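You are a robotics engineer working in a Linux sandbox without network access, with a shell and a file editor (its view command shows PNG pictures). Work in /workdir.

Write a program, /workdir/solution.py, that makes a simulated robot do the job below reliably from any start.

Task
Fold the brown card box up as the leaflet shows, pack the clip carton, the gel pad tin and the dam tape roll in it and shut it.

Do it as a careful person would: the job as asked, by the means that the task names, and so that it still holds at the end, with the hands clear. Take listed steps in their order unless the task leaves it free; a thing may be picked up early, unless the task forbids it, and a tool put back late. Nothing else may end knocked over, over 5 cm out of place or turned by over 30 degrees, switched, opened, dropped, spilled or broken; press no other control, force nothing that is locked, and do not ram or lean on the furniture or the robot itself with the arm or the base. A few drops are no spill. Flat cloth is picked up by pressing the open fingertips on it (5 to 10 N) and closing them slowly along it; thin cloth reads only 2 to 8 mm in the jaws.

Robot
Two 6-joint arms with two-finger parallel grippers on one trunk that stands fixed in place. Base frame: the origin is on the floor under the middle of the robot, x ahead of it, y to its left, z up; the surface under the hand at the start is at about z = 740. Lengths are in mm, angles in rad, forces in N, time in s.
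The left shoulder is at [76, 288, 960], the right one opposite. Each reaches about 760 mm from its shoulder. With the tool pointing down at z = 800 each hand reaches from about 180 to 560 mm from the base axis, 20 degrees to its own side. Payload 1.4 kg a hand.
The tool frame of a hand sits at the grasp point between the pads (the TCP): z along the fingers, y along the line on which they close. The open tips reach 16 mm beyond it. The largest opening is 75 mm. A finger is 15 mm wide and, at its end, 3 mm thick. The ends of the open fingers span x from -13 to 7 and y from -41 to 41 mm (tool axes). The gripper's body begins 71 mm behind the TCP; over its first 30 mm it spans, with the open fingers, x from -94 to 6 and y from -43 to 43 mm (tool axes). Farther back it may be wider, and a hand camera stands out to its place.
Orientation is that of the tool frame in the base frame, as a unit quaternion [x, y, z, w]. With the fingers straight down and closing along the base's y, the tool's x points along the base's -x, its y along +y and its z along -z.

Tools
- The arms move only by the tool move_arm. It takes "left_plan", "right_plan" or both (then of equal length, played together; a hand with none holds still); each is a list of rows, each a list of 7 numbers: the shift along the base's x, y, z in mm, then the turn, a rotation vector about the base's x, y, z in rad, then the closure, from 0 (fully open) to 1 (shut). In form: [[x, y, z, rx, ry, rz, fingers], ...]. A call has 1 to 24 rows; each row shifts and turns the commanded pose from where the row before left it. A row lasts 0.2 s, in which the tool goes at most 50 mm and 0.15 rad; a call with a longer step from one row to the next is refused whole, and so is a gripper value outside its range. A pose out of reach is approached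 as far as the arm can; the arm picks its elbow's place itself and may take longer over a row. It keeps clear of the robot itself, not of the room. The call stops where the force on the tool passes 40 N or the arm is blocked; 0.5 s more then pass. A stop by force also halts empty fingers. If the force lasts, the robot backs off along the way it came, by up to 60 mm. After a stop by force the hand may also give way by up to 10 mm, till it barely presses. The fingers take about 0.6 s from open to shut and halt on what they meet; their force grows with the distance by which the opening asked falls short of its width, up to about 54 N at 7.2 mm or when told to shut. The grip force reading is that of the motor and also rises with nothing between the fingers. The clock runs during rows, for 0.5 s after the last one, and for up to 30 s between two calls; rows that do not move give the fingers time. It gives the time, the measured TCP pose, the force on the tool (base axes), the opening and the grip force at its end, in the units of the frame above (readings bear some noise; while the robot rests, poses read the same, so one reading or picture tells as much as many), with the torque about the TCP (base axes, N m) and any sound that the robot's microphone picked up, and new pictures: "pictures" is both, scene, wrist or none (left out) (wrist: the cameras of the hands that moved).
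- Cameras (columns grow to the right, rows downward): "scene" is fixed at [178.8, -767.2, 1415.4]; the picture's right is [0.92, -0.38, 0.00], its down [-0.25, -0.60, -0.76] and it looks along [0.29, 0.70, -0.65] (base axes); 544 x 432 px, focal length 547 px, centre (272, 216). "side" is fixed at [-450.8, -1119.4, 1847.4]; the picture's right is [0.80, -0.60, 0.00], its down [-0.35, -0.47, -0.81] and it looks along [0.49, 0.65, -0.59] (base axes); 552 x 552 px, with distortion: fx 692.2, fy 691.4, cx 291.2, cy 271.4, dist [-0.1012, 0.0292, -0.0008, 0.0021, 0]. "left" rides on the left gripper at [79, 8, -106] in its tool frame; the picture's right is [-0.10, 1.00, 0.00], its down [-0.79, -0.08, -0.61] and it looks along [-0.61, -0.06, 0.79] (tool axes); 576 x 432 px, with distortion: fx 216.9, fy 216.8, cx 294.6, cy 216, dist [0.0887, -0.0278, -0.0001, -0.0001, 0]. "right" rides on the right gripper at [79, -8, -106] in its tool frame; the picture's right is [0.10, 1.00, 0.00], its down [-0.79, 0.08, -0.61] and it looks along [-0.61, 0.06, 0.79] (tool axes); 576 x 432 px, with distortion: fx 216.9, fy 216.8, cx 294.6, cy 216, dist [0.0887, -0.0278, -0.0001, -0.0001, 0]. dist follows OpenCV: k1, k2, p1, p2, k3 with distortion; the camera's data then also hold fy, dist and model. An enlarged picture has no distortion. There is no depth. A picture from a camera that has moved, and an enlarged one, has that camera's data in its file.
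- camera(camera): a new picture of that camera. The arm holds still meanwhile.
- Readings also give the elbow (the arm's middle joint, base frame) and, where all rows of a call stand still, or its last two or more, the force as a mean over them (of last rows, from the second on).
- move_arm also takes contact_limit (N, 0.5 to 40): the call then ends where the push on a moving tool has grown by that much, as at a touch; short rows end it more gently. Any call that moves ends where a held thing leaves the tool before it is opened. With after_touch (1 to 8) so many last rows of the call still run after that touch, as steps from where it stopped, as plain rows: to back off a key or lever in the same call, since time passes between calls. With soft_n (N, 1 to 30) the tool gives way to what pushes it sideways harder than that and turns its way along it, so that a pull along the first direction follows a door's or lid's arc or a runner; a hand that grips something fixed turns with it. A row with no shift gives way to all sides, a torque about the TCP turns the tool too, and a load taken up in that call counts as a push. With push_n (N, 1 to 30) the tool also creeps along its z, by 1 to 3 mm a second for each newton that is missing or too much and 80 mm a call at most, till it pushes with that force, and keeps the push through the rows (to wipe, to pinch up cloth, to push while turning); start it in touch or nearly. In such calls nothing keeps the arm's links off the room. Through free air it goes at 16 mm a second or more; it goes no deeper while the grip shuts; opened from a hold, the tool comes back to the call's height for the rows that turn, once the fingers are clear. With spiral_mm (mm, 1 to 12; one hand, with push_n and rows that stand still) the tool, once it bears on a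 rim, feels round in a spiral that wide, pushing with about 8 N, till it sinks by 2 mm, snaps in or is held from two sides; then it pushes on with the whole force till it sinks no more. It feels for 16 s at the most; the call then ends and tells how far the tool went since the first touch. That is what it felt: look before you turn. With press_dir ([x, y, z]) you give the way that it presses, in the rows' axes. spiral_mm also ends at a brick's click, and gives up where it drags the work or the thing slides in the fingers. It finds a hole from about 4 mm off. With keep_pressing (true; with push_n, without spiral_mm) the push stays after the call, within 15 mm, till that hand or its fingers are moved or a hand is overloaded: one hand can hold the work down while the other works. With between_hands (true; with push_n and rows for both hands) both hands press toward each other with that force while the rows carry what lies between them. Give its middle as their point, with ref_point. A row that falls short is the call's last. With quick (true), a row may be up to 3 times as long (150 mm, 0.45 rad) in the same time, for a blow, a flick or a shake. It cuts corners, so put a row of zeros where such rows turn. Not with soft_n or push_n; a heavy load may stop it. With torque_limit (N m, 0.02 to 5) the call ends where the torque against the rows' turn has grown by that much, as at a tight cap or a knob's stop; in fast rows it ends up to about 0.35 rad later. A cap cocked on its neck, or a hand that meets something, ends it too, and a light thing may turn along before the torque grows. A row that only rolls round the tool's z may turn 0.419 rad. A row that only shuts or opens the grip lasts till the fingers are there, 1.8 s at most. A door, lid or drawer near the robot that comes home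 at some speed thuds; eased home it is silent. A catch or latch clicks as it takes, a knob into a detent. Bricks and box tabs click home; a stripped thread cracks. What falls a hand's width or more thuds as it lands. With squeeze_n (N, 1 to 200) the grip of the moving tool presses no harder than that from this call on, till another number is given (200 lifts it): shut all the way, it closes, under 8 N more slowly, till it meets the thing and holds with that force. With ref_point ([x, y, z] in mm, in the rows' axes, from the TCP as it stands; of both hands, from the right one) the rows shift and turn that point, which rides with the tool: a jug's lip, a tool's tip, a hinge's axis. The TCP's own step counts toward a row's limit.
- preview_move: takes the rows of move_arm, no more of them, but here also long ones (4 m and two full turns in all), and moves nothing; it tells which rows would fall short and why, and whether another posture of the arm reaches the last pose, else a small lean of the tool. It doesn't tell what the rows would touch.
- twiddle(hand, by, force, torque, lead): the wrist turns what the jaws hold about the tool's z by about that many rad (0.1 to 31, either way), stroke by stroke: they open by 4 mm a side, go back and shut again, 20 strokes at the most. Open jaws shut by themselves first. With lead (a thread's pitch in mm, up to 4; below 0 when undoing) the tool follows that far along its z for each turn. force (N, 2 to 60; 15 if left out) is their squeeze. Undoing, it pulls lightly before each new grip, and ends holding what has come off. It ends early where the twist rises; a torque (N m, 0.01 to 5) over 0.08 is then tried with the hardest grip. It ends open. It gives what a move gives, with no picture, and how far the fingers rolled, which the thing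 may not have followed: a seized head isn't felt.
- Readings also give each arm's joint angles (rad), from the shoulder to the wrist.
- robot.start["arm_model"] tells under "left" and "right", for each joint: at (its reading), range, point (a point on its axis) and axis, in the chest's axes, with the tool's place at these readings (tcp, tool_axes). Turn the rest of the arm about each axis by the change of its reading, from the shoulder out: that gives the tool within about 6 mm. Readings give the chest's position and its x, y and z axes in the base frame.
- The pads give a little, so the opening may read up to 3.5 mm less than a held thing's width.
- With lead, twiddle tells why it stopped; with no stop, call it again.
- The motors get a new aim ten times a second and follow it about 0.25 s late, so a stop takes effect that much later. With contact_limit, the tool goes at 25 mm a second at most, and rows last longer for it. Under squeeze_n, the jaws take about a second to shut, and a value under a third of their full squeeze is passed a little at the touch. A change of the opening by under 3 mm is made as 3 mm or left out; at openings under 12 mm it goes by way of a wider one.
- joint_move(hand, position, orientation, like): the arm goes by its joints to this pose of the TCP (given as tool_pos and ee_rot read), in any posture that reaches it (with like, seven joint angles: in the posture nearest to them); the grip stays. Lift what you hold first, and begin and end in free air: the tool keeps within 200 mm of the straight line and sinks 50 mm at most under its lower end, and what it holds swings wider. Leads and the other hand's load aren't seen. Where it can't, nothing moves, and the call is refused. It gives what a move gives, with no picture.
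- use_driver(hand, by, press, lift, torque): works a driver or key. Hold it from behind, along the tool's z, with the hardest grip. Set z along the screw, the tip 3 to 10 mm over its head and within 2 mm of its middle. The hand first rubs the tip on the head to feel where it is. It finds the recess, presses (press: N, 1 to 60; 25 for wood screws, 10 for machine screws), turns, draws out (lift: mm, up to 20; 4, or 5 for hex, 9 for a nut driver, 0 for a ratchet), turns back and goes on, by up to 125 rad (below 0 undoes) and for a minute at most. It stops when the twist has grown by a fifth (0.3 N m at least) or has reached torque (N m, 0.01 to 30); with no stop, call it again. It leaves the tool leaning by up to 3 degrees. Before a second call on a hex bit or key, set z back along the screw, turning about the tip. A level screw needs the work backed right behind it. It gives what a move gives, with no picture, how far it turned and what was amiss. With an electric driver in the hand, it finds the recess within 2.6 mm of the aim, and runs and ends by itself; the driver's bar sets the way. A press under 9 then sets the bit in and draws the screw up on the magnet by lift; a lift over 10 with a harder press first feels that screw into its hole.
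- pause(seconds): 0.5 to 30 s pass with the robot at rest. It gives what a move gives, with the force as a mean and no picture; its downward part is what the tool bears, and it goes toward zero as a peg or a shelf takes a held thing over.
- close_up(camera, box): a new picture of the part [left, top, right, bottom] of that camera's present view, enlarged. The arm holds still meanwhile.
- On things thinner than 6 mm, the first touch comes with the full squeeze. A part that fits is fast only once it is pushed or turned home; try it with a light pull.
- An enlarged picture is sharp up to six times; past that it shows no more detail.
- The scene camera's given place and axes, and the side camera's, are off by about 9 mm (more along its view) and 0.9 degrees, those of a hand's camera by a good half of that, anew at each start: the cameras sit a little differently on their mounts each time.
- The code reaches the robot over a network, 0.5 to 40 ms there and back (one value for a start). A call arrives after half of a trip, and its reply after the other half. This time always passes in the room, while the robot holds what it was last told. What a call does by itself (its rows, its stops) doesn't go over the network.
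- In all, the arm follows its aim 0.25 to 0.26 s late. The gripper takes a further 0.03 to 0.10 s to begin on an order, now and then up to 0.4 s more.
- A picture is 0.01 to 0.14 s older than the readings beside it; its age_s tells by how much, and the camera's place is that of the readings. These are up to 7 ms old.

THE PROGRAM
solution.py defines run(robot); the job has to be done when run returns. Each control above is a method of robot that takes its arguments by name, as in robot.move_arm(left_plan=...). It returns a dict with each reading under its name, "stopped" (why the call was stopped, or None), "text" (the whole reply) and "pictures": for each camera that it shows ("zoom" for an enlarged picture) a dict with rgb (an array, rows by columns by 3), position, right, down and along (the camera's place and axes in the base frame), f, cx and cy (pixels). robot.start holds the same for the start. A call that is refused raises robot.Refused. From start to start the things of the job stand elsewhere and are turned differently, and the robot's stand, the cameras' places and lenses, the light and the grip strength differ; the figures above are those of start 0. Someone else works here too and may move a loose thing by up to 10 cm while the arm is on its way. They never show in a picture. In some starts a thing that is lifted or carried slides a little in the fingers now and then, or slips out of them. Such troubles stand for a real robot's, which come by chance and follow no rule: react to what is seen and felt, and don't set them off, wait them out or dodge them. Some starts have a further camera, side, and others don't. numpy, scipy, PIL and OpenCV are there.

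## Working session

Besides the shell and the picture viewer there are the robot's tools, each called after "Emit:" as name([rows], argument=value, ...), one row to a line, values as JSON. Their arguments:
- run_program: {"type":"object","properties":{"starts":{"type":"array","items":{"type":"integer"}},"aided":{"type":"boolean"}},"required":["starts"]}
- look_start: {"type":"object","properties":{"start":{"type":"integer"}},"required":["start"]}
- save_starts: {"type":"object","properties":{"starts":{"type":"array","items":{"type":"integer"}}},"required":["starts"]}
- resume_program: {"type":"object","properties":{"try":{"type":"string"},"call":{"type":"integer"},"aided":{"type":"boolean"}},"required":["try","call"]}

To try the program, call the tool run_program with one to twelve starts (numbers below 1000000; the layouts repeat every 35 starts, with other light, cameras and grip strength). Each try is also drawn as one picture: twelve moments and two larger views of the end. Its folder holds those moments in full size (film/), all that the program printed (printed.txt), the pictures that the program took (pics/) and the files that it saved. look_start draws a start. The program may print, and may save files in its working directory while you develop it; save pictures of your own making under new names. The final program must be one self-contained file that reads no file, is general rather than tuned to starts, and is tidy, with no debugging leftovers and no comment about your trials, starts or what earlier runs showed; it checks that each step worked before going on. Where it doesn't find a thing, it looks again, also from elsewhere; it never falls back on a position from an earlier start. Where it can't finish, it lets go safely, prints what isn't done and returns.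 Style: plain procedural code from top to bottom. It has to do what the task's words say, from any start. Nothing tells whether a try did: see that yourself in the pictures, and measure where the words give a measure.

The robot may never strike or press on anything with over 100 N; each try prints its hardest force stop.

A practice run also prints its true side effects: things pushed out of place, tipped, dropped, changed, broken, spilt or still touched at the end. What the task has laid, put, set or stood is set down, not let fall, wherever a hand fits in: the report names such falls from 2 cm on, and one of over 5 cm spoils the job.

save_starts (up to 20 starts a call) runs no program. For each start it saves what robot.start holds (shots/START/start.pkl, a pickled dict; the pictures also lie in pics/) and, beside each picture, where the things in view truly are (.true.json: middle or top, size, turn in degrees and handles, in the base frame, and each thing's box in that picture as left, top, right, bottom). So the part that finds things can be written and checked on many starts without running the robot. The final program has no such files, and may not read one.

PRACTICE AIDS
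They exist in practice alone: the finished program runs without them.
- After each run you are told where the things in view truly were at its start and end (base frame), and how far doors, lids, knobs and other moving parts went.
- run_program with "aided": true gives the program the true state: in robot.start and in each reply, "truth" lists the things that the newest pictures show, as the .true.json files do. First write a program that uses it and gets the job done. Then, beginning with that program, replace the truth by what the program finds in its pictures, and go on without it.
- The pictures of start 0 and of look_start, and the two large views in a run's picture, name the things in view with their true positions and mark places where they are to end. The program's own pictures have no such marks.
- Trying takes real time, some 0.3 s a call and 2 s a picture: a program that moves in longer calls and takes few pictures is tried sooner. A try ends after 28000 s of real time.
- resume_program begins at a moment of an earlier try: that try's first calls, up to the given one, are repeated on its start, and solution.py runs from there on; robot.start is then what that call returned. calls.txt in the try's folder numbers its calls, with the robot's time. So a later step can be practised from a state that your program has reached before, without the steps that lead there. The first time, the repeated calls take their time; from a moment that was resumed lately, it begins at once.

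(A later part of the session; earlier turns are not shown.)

Emit:
resume_program(try="086_start72", call=390, aided=true)

```text
start 72: the program ran to its end; ended at 1117 s after 28 calls; force stops 0; side effects: none; picture: runs/092_start72/film.png
truly, at the start (base frame, mm): brown card box middle [410.0, 40.0, 741.0], turned -60.0 degrees; clip carton middle [284.0, -246.0, 750.0], turned -103.0 degrees; brown card box inside top [412.0, 41.0, 743.0], turned -60.0 degrees; gel pad tin middle [396.0, -265.0, 749.0], turned -176.0 degrees; dam tape roll middle [381.0, 395.0, 749.0], turned 132.0 degrees; brown card box left side middle [354.0, 136.0, 741.0], turned to -0.0 degrees (shut 90.0, open 0.0); brown card box left back ear middle [435.0, 183.0, 741.0], turned to 0.0 degrees (shut 90.0, open 0.0); brown card box left front ear middle [272.0, 89.0, 741.0], turned to -0.0 degrees (shut 90.0, open 0.0); brown card box back wall middle [491.0, 87.0, 741.0], turned to -0.0 degrees (shut 90.0, open 0.0); brown card box inner wall middle [281.0, -35.0, 741.0], turned to 0.0 degrees (shut 90.0, open 0.0); brown card box left lid wing middle [520.0, 220.0, 741.0], turned to 0.0 degrees (shut 90.0, open 0.0); brown card box wall top middle [305.0, -21.0, 741.0], turned to -0.0 degrees (shut 90.0, open 0.0); brown card box front wall middle [329.0, -7.0, 741.0], turned to -0.0 degrees (shut 90.0, open 0.0); brown card box right front ear middle [383.0, -104.0, 741.0], turned to -0.0 degrees (shut 90.0, open 0.0); brown card box lid middle [568.0, 131.0, 741.0], turned to -0.0 degrees (shut 90.0, open 0.0); brown card box right side middle [466.0, -56.0, 741.0], turned to -0.0 degrees (shut 90.0, open 0.0)
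truly, at the end (base frame, mm): brown card box middle [389.0, -24.0, 741.0], turned -1.0 degrees; clip carton middle [437.0, -23.0, 753.0], turned -92.0 degrees; brown card box inside top [389.0, -22.0, 743.0], turned -1.0 degrees; gel pad tin middle [380.0, -1.0, 752.0], turned 156.0 degrees; dam tape roll middle [339.0, -42.0, 752.0], turned 131.0 degrees; brown card box left back ear middle [331.0, 43.0, 766.0], turned to 89.5 degrees (shut 90.0, open 0.0); brown card box back wall middle [390.0, 46.0, 766.0], turned to 88.1 degrees (shut 90.0, open 0.0); brown card box wall top middle [388.0, -90.0, 791.0], turned to 90.4 degrees (shut 90.0, open 0.0); brown card box right back ear middle [449.0, 41.0, 766.0], turned to 89.5 degrees (shut 90.0, open 0.0); brown card box front wall middle [388.0, -93.0, 766.0], turned to 89.4 degrees (shut 90.0, open 0.0); brown card box left front ear middle [331.0, -89.0, 766.0], turned to 89.6 degrees (shut 90.0, open 0.0); brown card box inner wall middle [388.0, -86.0, 766.0], turned to 88.8 degrees (shut 90.0, open 0.0); brown card box lid flap middle [388.0, -82.0, 766.0], turned to 86.1 degrees (shut 90.0, open 0.0); brown card box lid middle [389.0, -17.0, 789.0], turned to 93.7 degrees (shut 90.0, open 0.0); brown card box left lid wing middle [307.0, -19.0, 770.0], turned to 88.8 degrees (shut 90.0, open 0.0); brown card box left side middle [303.0, -23.0, 766.0], turned to 89.9 degrees (shut 90.0, open 0.0)
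truly, parts that move: brown card box left side turns from 90 (shut) to 0 (open) degrees: -0 at the start, -0 to 90 on the way, 89.9 at the end; brown card box left back ear turns from 90 (shut) to 0 (open) degrees: 0 at the start, 0 to 90.1 on the way, 89.5 at the end; brown card box left front ear turns from 90 (shut) to 0 (open) degrees: -0 at the start, -0 to 89.6 on the way, 89.6 at the end; brown card box back wall turns from 90 (shut) to 0 (open) degrees: -0 at the start, -0 to 90.5 on the way, 88.1 at the end; brown card box inner wall turns from 90 (shut) to 0 (open) degrees: 0 at the start, 0 to 88.8 on the way, 88.8 at the end; brown card box left lid wing turns from 90 (shut) to 0 (open) degrees: 0 at the start, 0 to 89.4 on the way, 88.8 at the end; brown card box wall top turns from 90 (shut) to 0 (open) degrees: -0 at the start, -0 to 90.4 on the way, 90.4 at the end; brown card box front wall turns from 90 (shut) to 0 (open) degrees: -0 at the start, -0 to 89.4 on the way, 89.4 at the end
```

Emit:
resume_program(try="089_start84", call=455, aided=true)

```text
start 84: the program ran to its end; ended at 1269 s after 19 calls; force stops 0; side effects: none; picture: runs/093_start84/film.png
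truly, at the start (base frame, mm): brown card box middle [460.0, 130.0, 741.0], turned -118.0 degrees; clip carton middle [472.0, -173.0, 750.0], turned -13.0 degrees; brown card box inside top [461.0, 129.0, 743.0], turned -118.0 degrees; gel pad tin middle [486.0, -73.0, 749.0], turned -130.0 degrees; dam tape roll middle [595.0, 521.0, 749.0], turned 22.0 degrees; brown card box inner wall middle [328.0, 200.0, 741.0], turned to -0.0 degrees (shut 90.0, open 0.0); brown card box wall top middle [352.0, 187.0, 741.0], turned to -0.0 degrees (shut 90.0, open 0.0); brown card box front wall middle [377.0, 174.0, 741.0], turned to -0.0 degrees (shut 90.0, open 0.0); brown card box left front ear middle [428.0, 273.0, 741.0], turned to -0.0 degrees (shut 90.0, open 0.0); brown card box right front ear middle [324.0, 77.0, 741.0], turned to -0.0 degrees (shut 90.0, open 0.0); brown card box left side middle [512.0, 228.0, 741.0], turned to 0.0 degrees (shut 90.0, open 0.0); brown card box right side middle [407.0, 32.0, 741.0], turned to 0.0 degrees (shut 90.0, open 0.0); brown card box back wall middle [542.0, 86.0, 741.0], turned to -0.0 degrees (shut 90.0, open 0.0); brown card box left back ear middle [594.0, 184.0, 741.0], turned to 0.0 degrees (shut 90.0, open 0.0); brown card box right back ear middle [490.0, -12.0, 741.0], turned to 0.0 degrees (shut 90.0, open 0.0)
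truly, at the end (base frame, mm): brown card box middle [398.0, -31.0, 741.0], turned -3.0 degrees; clip carton middle [443.0, -28.0, 753.0], turned 86.0 degrees; brown card box inside top [398.0, -30.0, 743.0], turned -3.0 degrees; gel pad tin middle [387.0, -4.0, 752.0], turned -147.0 degrees; dam tape roll middle [347.0, -44.0, 752.0], turned -101.0 degrees; brown card box wall top middle [394.0, -97.0, 790.0], turned to 90.8 degrees (shut 90.0, open 0.0); brown card box front wall middle [394.0, -101.0, 766.0], turned to 89.4 degrees (shut 90.0, open 0.0); brown card box lid flap middle [404.0, 82.0, 915.0], turned to 67.0 degrees (shut 90.0, open 0.0); brown card box inner wall middle [394.0, -93.0, 766.0], turned to 88.4 degrees (shut 90.0, open 0.0); brown card box lid middle [405.0, 84.0, 841.0], turned to 28.3 degrees (shut 90.0, open 0.0); brown card box left lid wing middle [321.0, 72.0, 848.0], turned to 88.5 degrees (shut 90.0, open 0.0); brown card box right lid wing middle [486.0, 62.0, 848.0], turned to 89.3 degrees (shut 90.0, open 0.0); brown card box left side middle [312.0, -26.0, 766.0], turned to 90.5 degrees (shut 90.0, open 0.0); brown card box back wall middle [403.0, 54.0, 760.0], turned to 48.9 degrees (shut 90.0, open 0.0); brown card box left back ear middle [343.0, 38.0, 766.0], turned to 90.1 degrees (shut 90.0, open 0.0); brown card box right side middle [484.0, -36.0, 766.0], turned to 89.3 degrees (shut 90.0, open 0.0)
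truly, parts that move: brown card box inner wall turns from 90 (shut) to 0 (open) degrees: -0 at the start, -0 to 88.4 on the way, 88.4 at the end; brown card box wall top turns from 90 (shut) to 0 (open) degrees: -0 at the start, -0 to 90.8 on the way, 90.8 at the end; brown card box front wall turns from 90 (shut) to 0 (open) degrees: -0 at the start, -0 to 89.4 on the way, 89.4 at the end; brown card box left front ear turns from 90 (shut) to 0 (open) degrees: -0 at the start, -0 to 89.6 on the way, 89.6 at the end; brown card box right front ear turns from 90 (shut) to 0 (open) degrees: -0 at the start, -0 to -0 on the way, -0 at the end; brown card box left side turns from 90 (shut) to 0 (open) degrees: 0 at the start, 0 to 90.6 on the way, 90.5 at the end; brown card box right side turns from 90 (shut) to 0 (open) degrees: 0 at the start, 0 to 89.6 on the way, 89.3 at the end; brown card box back wall turns from 90 (shut) to 0 (open) degrees: -0 at the start, -0 to 90.5 on the way, 48.9 at the end
```

```bash
cd /workdir; for d in runs/092* runs/093*; do cut -c1-170 $d/log.txt | tail -14; done
```

```text
   1426 l -42 63 74 e 7 -3 -6 w68.0 F -1 -0 -2 | 
   1431 l -42 63 75 e 7 -3 -6 w68.0 F -0 0 -1 | 
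   1433 r -126 62 147 e 8 8 -5 w42.0 F 0 0 0 | 
   1434 r -131 54 110 e 3 -0 -2 w42.0 F 0 0 0 | 
   1436 r -114 50 87 e 2 -4 -3 w26.3 l -45 62 76 e 3 -4 -5 w68.0 F 4 -0 -0 | 389 -24 741 0 0 bw=86 lid=67 lf=104
   1438 r -120 50 53 e 3 -4 -4 w26.3 l -53 63 63 e 2 -3 -4 w65.3 F 4 -0 -2 | lid=82 rbe=89
   1444 l -53 63 61 e 2 -3 -6 w65.4 F -2 -0 -4 | 
   1445 r -149 -0 122 e 1 -0 -3 w26.2 F 0 0 0 | lid=84 lf=92
   1446 r -122 -3 99 e 2 -3 -1 w17.2 F 0 0 0 | 
   1447 r -123 -2 64 e 1 -2 -2 w17.2 F 0 0 0 | lid=86
   1448 r -124 -2 49 e 0 -2 -1 w17.2 l -57 64 49 e 1 -2 -3 w62.2 F 0 0 -6 | bw=89 lid=92 lf=88
   1454 r -151 0 130 e -1 0 0 w17.2 l 14 64 87 e 4 -2 -3 w62.2 F 0 0 0 | lf=86
  seen #41 0.80 386 -22 -0.5 bw=87 lid=93 lf=88 | err 0.7 0.9 0.3 
  T 418  [389.0, -24.0, 741.0] -1.0 0 lbe=89.5 lid=93.7 rs=89.5
loaded (np.float64(0.1999999999999318), '/workdir/runs/089_start84/ck_455.pkl')
> 455 shut_lid lid t 1232
   1422 r -101 86 48 e -1 -1 -1 w0.0 F 0 0 -9 | 397 -23 741 0 0 bw=37 iw=88 llw=88 lf=67 rlw=89 wt=91
   1423 l -5 65 106 e -0 -1 -1 w71.3 F -1 0 -0 | bw=90 lid=5
   1426 l -16 65 100 e 2 -1 -5 w71.3 F -2 -0 -1 | lid=16
   1426 l -28 64 91 e 2 -2 -7 w71.3 F -2 0 -2 | lid=33
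   1426 l -38 65 84 e 4 -1 -5 w71.3 F -1 -0 -2 | lid=46
   1426 l -44 64 76 e 5 -2 -5 w68.2 F -1 -0 -2 | lid=57
   1431 l -44 64 76 e 5 -2 -5 w68.2 F -1 -0 -2 | 
Drawing back: the right hand does not reach [452. -69. 908.]
  seen #47 0.71 400 -35 -3.7 bw=48 lid=29 | err 0.6 -1.2 -0.4 
  T 474  [398.0, -31.0, 741.0] -3.0 0 bw=48.9 lid=28.3
```

```bash
cd /workdir && cat x.py && wc -l q*.py dev.py aid.py && cat q5.py
```

```text
def run(robot):
    autoload(robot,'086_start72 390','089_start84 455'); DEV['verbose']=['shut_lid']
    attempt(shut_lid,'lid'); truth()
   297 q1.py
   336 q2.py
   102 q3.py
   103 q4.py
   430 q5.py
   294 q6.py
   186 q7.py
    84 q8.py
    93 dev.py
    29 aid.py
  1954 total


# ---------------------------------------------------------------- moving the box about

MIDDLE = vec(0, 56, 0)  # of the flat blank


def on_the_way(place, part):
    """The box so far along its way to a place (x, y, turn)."""
    box = S['box']
    first, last = box['p'] + box['R'] @ MIDDLE, vec(*place[:2], TABLE + 1.5) + about(UP, place[2]) @ MIDDLE
    R = about(UP, part * wrap(place[2] - heading(box['R'][:, 0]))) @ box['R']
    return dict(box, p=first + (last - first) * part - R @ MIDDLE, R=R)


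def lies_at(place, reach, turn):
    return np.linalg.norm(S['box']['p'][:2] - place[:2]) < reach and abs(wrap(heading(S['box']['R'][:, 0]) - place[2])) < turn


def slide_blank(place):
    """Draw the flat blank towards a place with a fingertip of each hand, as far as one hold allows."""
    def spot(point, part):
        box = on_the_way(place, part)
        return box['p'] + box['R'] @ point + 3 * UP

    points = [vec(u, v, 0) for v in (-140, -95, -40, 10, 50, 95, 150, 210) for u in (-60, 0, 60)] + [vec(u, v, 0) for u in (-112, 112) for v in (-40, 40)]
    for share in (1, 0.7, 0.5, 0.3):
        holds = {h: [] for h in HANDS}
        for h in HANDS:
            turns = [tool(b * SIDE[h], out, across * SIDE[h]) for b, out, across in ((0, -20, 25), (-50, -10, 20), (-60, 5, 15), (-40, -25, 35))]
            for point in points:
                path = [spot(point, part) for part in np.linspace(0, share, 4)]
                if min(p[0] for p in path) > S['edge'] + 15:
                    score, R = max(((min(ease(h, p - R @ TIP, R) for p in path), R) for R in turns), key=lambda pair: pair[0])
                    holds[h].append((score, point, R, np.array([balls(p - R @ TIP, R) for p in path])))
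        pairs = [(min(a[0], b[0], gap_between(a[3], b[3]).min() / 50, np.linalg.norm(a[1] - b[1]) / 200,
                      (a[3][:, 0, 1] - b[3][:, 0, 1]).min() / 60), a, b) for a in holds['left'] for b in holds['right']]
        score, *chosen = max(pairs, key=lambda pair: pair[0], default=(0,))
        if score > 0.5:
            break
    else:
        raise Trouble('the blank lies out of the reach of both hands')
    point = {h: hold[1] for h, hold in zip(HANDS, chosen)}
    travel({h: way(spot(point[h], 0) + 10 * UP, hold[2], 1, at=TIP) for h, hold in zip(HANDS, chosen)})
    move({h: [way(spot(point[h], 0)), way(force=-10 * UP)] for h in HANDS}, speed=40)
    pull = {h: 5 * unit(spot(point[h], share) - spot(point[h], 0.9 * share)) - 10 * UP for h in HANDS}
    move({h: [way(spot(point[h], part), force=pull[h]) for part in np.linspace(0, share, 9)[1:]] for h in HANDS}, speed=80)
    for _ in range(3):
        miss = {h: (spot(point[h], share) - place_of(h)) * [1, 1, 0] for h in HANDS}
        if max(map(np.linalg.norm, miss.values())) < 4:
            break
        move({h: way(force=S['arm'][h]['force'] + np.clip(0.3 * miss[h], -3, 3)) for h in HANDS})
    a, b = (place_of(h) for h in HANDS)
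    R = about(UP, heading(a - b) - heading(point['left'] - point['right']))
    S['box'] = dict(flat_box(*((a + b - R @ (point['left'] + point['right'])) / 2)[:2], heading(R[:, 0])), angles=S['box']['angles'])
    move({h: [way(force=np.zeros(3)), way(tip + 80 * UP)] for h, tip in zip(HANDS, (a, b))})


def shift_by_side(place):
    """Take the box by a side wall and slide it towards a place, as far as one hold allows."""
    box = S['box']
    edges = (outline_points(box) - box['p']) @ box['R']
    holds = [(vec(u, v, 30), tool(bulge, 0, lean)) for u, name in ((-87, 'left side'), (87, 'right side')) if angle(name) > 70
             for v in (-25, 0, 25) for bulge in (90, -90) for lean in range(-45, 46, 15)]
    holds = [(point, R) for point, R in holds if clearance(point, R, 34, edges[np.abs(edges[:, 0] - point[0]) > 9]) > 6]
    for share in (1, 0.7, 0.5, 0.3):
        boxes = [on_the_way(place, part) for part in np.linspace(0, share, 7)]
        checks = [(b['p'], b['R']) for b in boxes] + [(b['p'] + 110 * UP, b['R']) for b in (boxes[0], boxes[-1])]
        options = [(min(-3 * R[2, 2] - 1.5, *(ease(h, t + T @ point, T @ R) for t, T in checks)) - abs(point[1]) / 1000, h, point, R)
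                   for h in HANDS for point, R in holds]
        score, hand, point, R = max(options, key=lambda option: option[0], default=[0] * 4)
        if score > 0.5:
            break
    else:
        raise Trouble('the box is out of reach')
    (p, turn), *poses = [(b['p'] + b['R'] @ point, b['R'] @ R) for b in boxes]
    travel({OTHER[hand]: parked(OTHER[hand]), hand: [way(p - 60 * turn[:, 2], turn, closure(34), at=np.zeros(3)), way(p)]})
    grip_card(hand)
    move({hand: [way(*pose, force=-2.5 * UP) for pose in poses]}, speed=100, turn=0.5)
    S['box'] = boxes[-1]
    let_go(hand, 26)


def grip_card(hand, least=0.8):
    move({hand: way(grip=1)}, hold=4, squeeze_n=200)
    if not least < S['reply'][hand + '_width'] < least + 8:
        raise Trouble(f'the {hand} hand missed the card')


def on_front(box):
    """Where the right hand holds the front wall. It leans less than a tilted tray."""
    return pose_on(box, 'base', vec(24, -65.5, 35), np.eye(3))[0], box['R'] @ about([-1, 0, 0], 0.6 * box['angles'][0]) @ tool(0, -42)


def hold_front(place):
    """The right hand takes the tray by its front wall, sets it level, slides it to a place and holds it down there."""
    box = S['box']
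    if 'right' not in S['busy']:
        p, R = on_front(box)
        travel({'right': way(p - 45 * R[:, 2], R, closure(44), at=np.zeros(3))})
        settle('right', within=2)
        move({'right': way(p)}, speed=60)
        grip_card('right', 5)
        S['busy'].add('right')
    level = [changed(box, base=tilt) for tilt in np.linspace(angle('base'), 0, 5)[1:]] * int(angle('base') > 3)
    S['box'] = changed(on_the_way(place, 1), base=0, back_wall=angle('back wall') - 5 * bool(level))
    move({'right': [way(*on_front(b)) for b in level] + [way(force=-3 * UP), way(*on_front(S['box'])), way(force=-12 * UP)]}, speed=80, turn=0.5)
    follow_holder()


def follow_holder():
    """The tray is where the hand that holds it has got to."""
    S['box'] = dict(S['box'], p=S['box']['p'] + (place_of('right', np.zeros(3)) - on_front(S['box'])[0]) * [1, 1, 0])


def shift_by_front(place):
    hold_front(place)
    let_go('right')


# ---------------------------------------------------------------- moves about a crease

def work_at(name):
    """Take a panel's crease as the origin of `local`. Gives the hand on that panel's side, then the other."""
    _, point, axis, _ = PANELS[name]
    along = S['box']['R'] @ [*axis, 0]
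    out = np.cross(UP, along)
    along = along * np.sign(along[0])
    S['origin'], S['axes'] = S['box']['p'] + S['box']['R'] @ [*point, 0], np.column_stack([out, along, UP])
    return ('left', 'right') if out[1] > 0 else ('right', 'left')


def local(p=None, R=None, grip=None, force=None, at=None, seconds=0):
    """A way point in the crease's axes: out along the flat panel, along the crease away from the robot, and up."""
    axes = S['axes']
    mirror = vec(1, np.sign(np.linalg.det(axes)), 1)
    return way(None if p is None else S['origin'] + axes @ p, None if R is None else axes @ R * mirror, grip,
               None if force is None else axes @ force, None if at is None else at * mirror, seconds)


def local_place(hand):
    return (place_of(hand, S['arm'][hand]['at']) - S['origin']) @ S['axes']


def polar(radius, degrees, along=0):
    return vec(radius * np.cos(np.radians(degrees)), along, radius * np.sin(np.radians(degrees)))


def pad_corner(R, opening):
    """In the tool's axes, the lowest point of the pad's end on the finger that lies inside the crease."""
    return vec(6 * np.clip(-R[2, 0] / 0.1, -1, 1), -np.sign(R[0, 1]) * opening / 2, 16)


def hold_down(hand, place, opening):
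    """Press the card onto the table with both fingertips."""
    travel({hand: local(place + 12 * UP, tool(0, -40), closure(opening), at=TIP)})
    move({hand: [local(place + 4 * UP), local(force=-18 * UP)]}, speed=40)


def let_set():
    """Keep a crease bent for a while, so that it springs back less."""
    act('pause', seconds=7)


# ---------------------------------------------------------------- folding

def pry_up(name):
    """Raise a flat side wall's edge: one fingertip bears just inside the crease, the other nips the edge and rolls over it."""
    hand = work_at(name)[0]
    R, opening, spot = tool(90, 4, -18), 62.5, vec(-7.5, 25, 1.5)
    travel({hand: local(spot + 7.5 * UP, R, closure(opening), at=pad_corner(R, opening))})
    settle(hand)
    move({hand: [local(spot), local(force=-20 * UP)]}, speed=30)
    move({hand: local(grip=1)}, hold=6, squeeze_n=12)
    move({hand: local(spot, tool(90, -38, -18), at=pad_corner(R, S['reply'][hand + '_width']))}, turn=0.4, hold=12)
    move({hand: local(spot, tool(90, -22, -18))}, turn=0.4)
    move({hand: local(spot, grip=closure(70), at=pad_corner(R, 70), force=-3 * UP, seconds=0.8)}, squeeze_n=200)
    S['box'] = changed(S['box'], **{name: 17})
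    lift_off(hand)


def push_over(name):
    """Get a fingertip under a raised side wall and bend it far over, while the other hand holds the base down."""
    def pushing(degrees, force):
        radius = 49.5 * np.interp(degrees, [30, 110], [0.77, 0.68])
        return local(polar(radius, degrees - 7, 25), tool(90, np.interp(degrees, [50, 160], [50, 15])), force=polar(force, degrees + 90))

    (hand, holder), top, force = work_at(name), 150, 2.5
    travel({hand: local([61.5, 25, 8], tool(90, 50), 1, at=TIP)})
    hold_down(holder, vec(-112, 25, 0), 20)
    move({hand: [pushing(a, np.interp(a, [20, 60], [0, force])) for a in (17, 32, 47, 62)]}, speed=40)
    for aim in (80, 100, 120, 136, top, top, top):
        move({hand: pushing(aim, force + 0.3)}, speed=40)
        short = aim - 7 - heading(local_place(hand)[::2])
        force = np.clip(force + 0.15 * short, 1, 10)
        if aim == top and abs(short) < 3:
            break
    let_set()
    move({hand: [pushing(a, 0) for a in np.linspace(top, 80, 5)] + [local([60, 25, 90])]}, speed=60)
    S['box'] = changed(S['box'], **{name: 83})
    lift_off(holder)


def fold_ear(name):
    """Take an ear by its faces from above and turn it well past the right angle, while the other hand holds the blank down."""
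    s, end = np.sign(PANELS[name][3][0])
    hand, holder = work_at('back wall' if end > 0 else 'front wall')
    box, side, point, now, top, options = S['box'], PANELS[name][0], vec(126 * s, 114 * end, 0), angle(name), 154, []

    def turned(degrees, R):
        return pose_on(changed(box, **{name: degrees, side: max(angle(side), 88)}), name, point, R)

    for face in (1, -1):
        for lean in (0, -12, 12, -24, 24):
            for first in (0, 8, 16):
                R = about(UP, lean) @ frame([-s, 0, 0], [0, 0, face])
                poses = [turned(degrees, R) for degrees in np.linspace(now + first, top, 10)]
                score = min(ease(hand, p + lift * UP, turn) for p, turn in poses for lift in (0, 70))
                options.append((score - first / 100 - abs(lean) / 100, R, first, poses))
    _, R, first, ((_, turn), *poses) = max(options, key=lambda option: option[0])
    p = pose_on(changed(box, **{name: now + first}), name, point, R)[0]
    hold_down(holder, vec(-215, 25, 0), 60)
    travel({hand: [way(p + 50 * UP, turn, closure(44), at=np.zeros(3)), way(p)]})
    settle(hand)
    grip_card(hand)
    move({hand: [way(*pose) for pose in poses]}, turn=0.6, hold=3)
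    let_set()
    move({hand: [way(*turned(degrees, R)) for degrees in np.linspace(top, 94, 5)[1:]]}, turn=0.6)
    S['box'] = changed(box, **{name: 90})
    let_go(hand, 24, 50)
    lift_off(holder)


def fork(x, z, lean, opening, inward, down):
    """The way point of a hand astride the front wall, by its inner fingertip."""
    R = tool(90, lean)
    return local([x, 0, z], R, closure(opening), vec(-inward, 0, -down), vec(0, -np.sign(R[0, 1]) * opening / 2, 16))


def press_along(hand, forks, gain):
    """Take a hand through some forks, adding to their inward and downward forces as it falls short."""
    extra = np.zeros(2)
    for x, z, lean, opening, *push in forks:
        move({hand: fork(x, z, lean, opening, *(push + extra))}, speed=30, slipping=2)
        extra = np.clip(extra + np.multiply(gain, local_place(hand)[::2] - [x, z]), -5, 4)


def roll_front(name):
    """Raise the front wall and roll the inner wall over the ears, while the other hand holds the box by a side wall.

    The inner finger draws along the inner wall as it presses, so that the wall's top bends first. It then eases the front wall
    off the free side, which the top can so press upright by its ear. A wall that is bent over already is raised by the outer
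    finger. At last the jaws close on both walls, which takes the tabs to their slots."""
    def on_side(degrees, box=S['box']):
        return pose_on(changed(box, left_side=degrees), 'left side', vec(-112.5, 24, 0), about([0, -1, 0], 90) @ tool(-90, 0, 30))

    hand, holder = work_at('front wall')
    side, bent = min(angle('left side'), 82), angle('wall top') + angle('inner wall') > 45
    p, R = on_side(side)
    travel({hand: fork(25, 80, 55, 56, 0, 0) if bent else fork(118, 13, 50, 0, 0, 0),
            holder: [way(p - 75 * R[:, 2], R, closure(36), at=np.zeros(3)), way(p)]})
    settle(holder)
    grip_card(holder)
    if bent:
        path = [fork(3, 65, 55, 56, 1.5, -1), fork(-10, 66, 48, 48, 2.5, -1), fork(-18, 64, 42, 43, 3, -0.5), fork(-30, 59.5, 33, 36, 4, 0)]
    else:
        move({holder: way(*on_side(side, changed(dict(S['box'], p=S['box']['p'] + 14 * UP), base=6)), force=UP)}, speed=60)
        move({hand: fork(94, 13, 50, 0, 0, 0)}, speed=60)
        path = [fork(83, 30, 50, 0, 1, -1), fork(66, 48, 50, 0, 1, -1), fork(42, 61, 50, 0, 1.5, -1), fork(21, 65, 50, 0, 2, -0.5), fork(0, 64, 48, 0, 3.5, 0)]
    move({holder: [way(p, R), way(force=-14 * UP)]}, speed=40)
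    move({hand: path[:-1]}, speed=40)
    move({holder: way(*on_side(90.5))})
    move({hand: path[-1]}, speed=30)
    S['origin'] = S['origin'] + np.clip((place_of(hand, path[-1]['at']) - path[-1]['p']) @ S['axes'][:, 0] - 2, -6, 4) * S['axes'][:, 0]
    if bent:
        press_along(hand, [(-27, 48, 22, 32, 3, 3), (-24, 38, 16, 30, 2, 4)], (0, 0.3))
    else:
        press_along(hand, [(-5, 71, 45, 18, 3.5, 0.3), (-12, 70, 43, 24, 4.5, 3), (-19, 65, 35, 31, 3.5, 3.5), (-25, 59, 27, 35, 2.5, 4)], (0.3, 0.3))
        x = local_place(hand)[0]
        press_along(hand, [(x + 9, 55, 22, 12 - x, -1, 3.5), (x + 8, 48, 17, 12 - x, -1, 3.5), (x + 7, 39, 14, 9 - x, -0.5, 3.5)], (0, 0.3))
        let_set()
    press_along(hand, [(-22, 28, 14, 29, 1, 3.5), (-21, 18, 10, 25, 2, 3.5), (-19, 13, 0, 21, 2.5, 3)], (0, 0.3))
    if local_place(hand)[2] > 28:
        raise Trouble('the inner wall did not go down')
    move({hand: fork(-7, 13, 0, 8, 2, 2) | dict(grip=1)}, hold=7, slipping=2)
    if S['reply'][hand + '_width'] < 5:
        raise Trouble('the jaws did not get both walls')
    for squeeze in (18, 24, 24):
        if S['clicks'] < 2:
            move({hand: way(force=np.zeros(3))}, slipping=2)
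            move({hand: [fork(-9.5, local_place(hand)[2], 0, 12.5, 2, 0), fork(-9.5, 16, 0, 12.5, 2, 0)]}, slipping=2, squeeze_n=200)
            move({hand: fork(-7, 16, 0, 8, 2, 2) | dict(grip=1)}, hold=4, slipping=2, squeeze_n=squeeze)
        for force in (10, 17, 23):
            if S['clicks'] < 2 and local_place(hand)[2] > 5:
                move({hand: fork(-7, 10, 0, 8, 0, force) | dict(grip=1)}, slipping=2)
    S['box'] = changed(S['box'], front_wall=90, wall_top=78, inner_wall=101, left_side=90, right_side=90, left_front_ear=90, right_front_ear=90)
    let_go(hand, 30, 90)
    let_go(holder, 30, 80)


def press_tabs(name):
    """Press on the rolled wall's top until its tabs have clicked into the base."""
    hand = work_at('front wall')[0]
    travel({hand: local([-3.5, 0, 56], tool(160), 1, at=TIP)})
    settle(hand)
    move({hand: local([-3.5, 0, 50])}, speed=20)
    for force in (8, 15, 22, 26):
        move({hand: way(force=-force * UP)}, hold=4)
        if S['clicks'] >= 2 and force > 20:
            S['locked'], S['box'] = True, changed(S['box'], front_wall=90, wall_top=90, inner_wall=90)
            break
    lift_off(hand)


def raise_back(name):
    """Bend the back wall square to the base: the lid is held flat while the tray is rocked up onto the wall."""
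    def pushing(degrees, force, radius=146):
        return local(polar(radius, 164 - degrees), tool(90, np.interp(degrees, [0, 90], [-58, -34])), 1, polar(-force, 170 - degrees), TIP)

    holder, hand = work_at(name)
    travel({holder: local([64, 0, 12], tool(180, 40), closure(20), at=TIP), hand: pushing(0, 0, 156)})
    move({holder: [local([64, 0, 4]), local(force=-18 * UP)]}, speed=40)
    move({hand: [pushing(0, 0), pushing(0, 4)]}, speed=30)
    move({hand: [pushing(degrees, 5) for degrees in np.linspace(5, 92, 13)]}, speed=60)
    let_set()
    move({hand: [pushing(degrees, 3) for degrees in np.linspace(85, 48, 6)] + [pushing(46, 0, 180)]}, speed=60)
    S['box'] = changed(S['box'], base=38, back_wall=38)
    lift_off(holder)


def take_from_end(p, R, opening):
    """The left hand takes a part of the raised lid by its faces."""
    travel({'left': way(p - 45 * R[:, 2], R, closure(opening), at=np.zeros(3))})
    settle('left', within=2)
    move({'left': way(p)}, speed=60)
    grip_card('left')


def fold_wing(name):
    """Take a wing from the lid's end and turn it well past the right angle, while the tray is held."""
    box, s, top = S['box'], np.sign(PANELS[name][3][0][0]), 153
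    point, R = vec(116 * s, 220, 0), about(UP, -10 * s) @ frame([0, -1, 0], [0, 0, -s])
    wall, lid, now = angle('back wall'), angle('lid'), angle(name)
    first = max(now, 25) if s < 0 else now

    def turned(degrees):
        part = np.clip((degrees - first) / 90, 0, 1)
        return pose_on(changed(box, back_wall=wall + 12 * part, lid=lid + 8 * part, **{name: degrees}), name, point, R)

    take_from_end(turned(now)[0], turned(first)[1], 56)
    move({'left': [way(*turned(degrees)) for degrees in np.linspace(first, top, 12)]}, turn=0.6)
    let_set()
    S['box'] = changed(box, **{name: 90})
    move({'left': [way(*turned(degrees)) for degrees in np.linspace(top, 94, 5)[1:]] + [way(*pose_on(S['box'], name, point, R))]}, turn=0.6)
    let_go('left', 30)
    follow_holder()


def fold_flap(name):
    """Take the flap and turn it over while the lid is lowered onto the table, which bears the strain."""
    box, top = S['box'], 112
    point, R = vec(0, 278, 0), about(UP, 30) @ frame([0, -1, 0], [0, 0, -1])
    wall, lid, now = angle('back wall'), angle('lid'), angle(name)

    def turned(part, flap):
        return pose_on(changed(box, base=wall * part, lid=lid + (15 - lid) * part, lid_flap=flap), name, point, R)

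    take_from_end(*turned(0, now), 50)
    move({'left': [way(*turned(part, now + (top - now) * part)) for part in np.linspace(0, 1, 10)[1:]]}, speed=80, turn=0.5)
    let_set()
    move({'left': [way(*turned(part, top * (0.6 + 0.4 * part))) for part in np.linspace(1, 0, 7)[1:]]}, speed=80, turn=0.5)
    S['box'] = changed(box, lid_flap=0.6 * top)
    let_go('left', 30)


def behind_lid(wall, lid, force=None):
    """The way point of a hand with one fingertip on the lid and the other behind the back wall."""
    tip = polar(49.3, wall) + polar(58, wall + lid) + polar(2, wall + lid - 90)
    across = tip - polar(36, wall) - polar(2.5, wall - 90)
    R, opening = tool(90, min(66, 180 - heading(across[::2]))), np.linalg.norm(across) * (wall > 60)
    return local(tip + [0, 66, 0], R, closure(opening), force, vec(0, np.sign(R[2, 1]) * opening / 2, 16))


def astride_flap(lid, flap, off=0, force=None):
    """The way point of a hand with one fingertip on the flap and the other on the lid."""
    crease = polar(49.3, 90) + polar(127.9, 90 + lid, 54)
    tip = crease + polar(24, 90 + lid + flap) + polar(2 + off, lid + flap)
    across = crease - polar(18, 90 + lid) + polar(2, lid) - tip
    R, opening = tool(90, -heading(across[::2])), np.linalg.norm(across)
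    return local(tip, R, closure(opening), force, vec(0, -np.sign(R[0, 1]) * opening / 2, 16))


def shut_lid(name):
    """One hand bends the back wall and the lid over, while the other holds the box down and then tucks the flap in."""
    (behind, ahead), flap, force = work_at('back wall'), angle('lid flap'), 2.5
    travel({ahead: local([-100, 87, 58], tool(90, -50), 1, at=TIP), behind: dict(behind_lid(50, 0), p=local([170, 66, 55])['p'])})
    settle(ahead, behind)
    move({ahead: [local([-100, 87, 49]), local(force=-9 * UP)]}, speed=30)
    move({behind: [behind_lid(wall, lid, polar(push, wall + lid + 90)) for wall, lid, push in ((38, 0, 0), (55, 0, 0.3), (72, 2, 0.8), (90, 6, 1.5))]}, speed=60)
    for lid in (20, 34, 48, 59, 59, 59):
        aim = behind_lid(90, lid, polar(force, 190 + lid))
        move({behind: aim}, speed=40)
        short = (aim['p'] - place_of(behind, aim['at'])) @ S['axes'] @ polar(1, 180 + lid)
        if lid == 59 and abs(short) < 1.5:
            break
        force = np.clip(force + 0.25 * short, 1, 7)
    move({behind: local(force=force * vec(-0.3, 0, -1))})
    over = astride_flap(58, flap, 8)
    move({ahead: [local(force=np.zeros(3)), local([-106, 87, 58]), local([-175, 87, 75]), local([-180, 54, 140]), over | dict(p=over['p'] + 40 * UP)]}, speed=100)
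    move({ahead: over}, speed=50)
    parts = np.linspace(0, 1, 4)
    move({ahead: [astride_flap(60, flap + (112 - flap) * part, 0, vec(3.8, 0, -0.5) * part) for part in parts],
          behind: [local(force=vec(-0.3 * force - 2.4 * part, 0, -force)) for part in parts]}, speed=30, hold=3)
    move({ahead: [astride_flap(lid, 112, 0, vec(3.8, 0, -1.5)) for lid in (68, 76)], behind: [behind_lid(90, lid) for lid in (66, 74)]}, speed=20, hold=3)
    for force in (3, 5, 7):
        if local_place(ahead)[2] > 60:
            move({ahead: local(force=vec(3.8, 0, -force))}, hold=3)
    if local_place(ahead)[2] > 62:
        raise Trouble('the flap does not go into the box')
    move({behind: local(force=vec(-1.5, 0, -4))})
    move({ahead: [local(force=np.zeros(3)), local([-165, 54, 90]), local([-150, 0, 125])]}, speed=60)
    move({ahead: local([-124, 0, 100], tool(90), closure(16), at=TIP)})
    move({ahead: local([-124, 0, 66])}, speed=80)
    move({ahead: local([-124, 0, 50], force=-6 * UP), behind: behind_lid(90, 89, vec(-1, 0, -2))}, speed=20)
    for force in (10, 14):
        if local_place(ahead)[2] > 52:
            move({ahead: way(force=-force * UP)})
    let_set()
    S['box'] = changed(S['box'], back_wall=88, lid=92, lid_flap=88, left_lid_wing=90, right_lid_wing=90)
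    move({ahead: [local(force=np.zeros(3)), local([-150, 0, 130])], behind: [local(force=np.zeros(3)), local([10, 66, 90])]})
```

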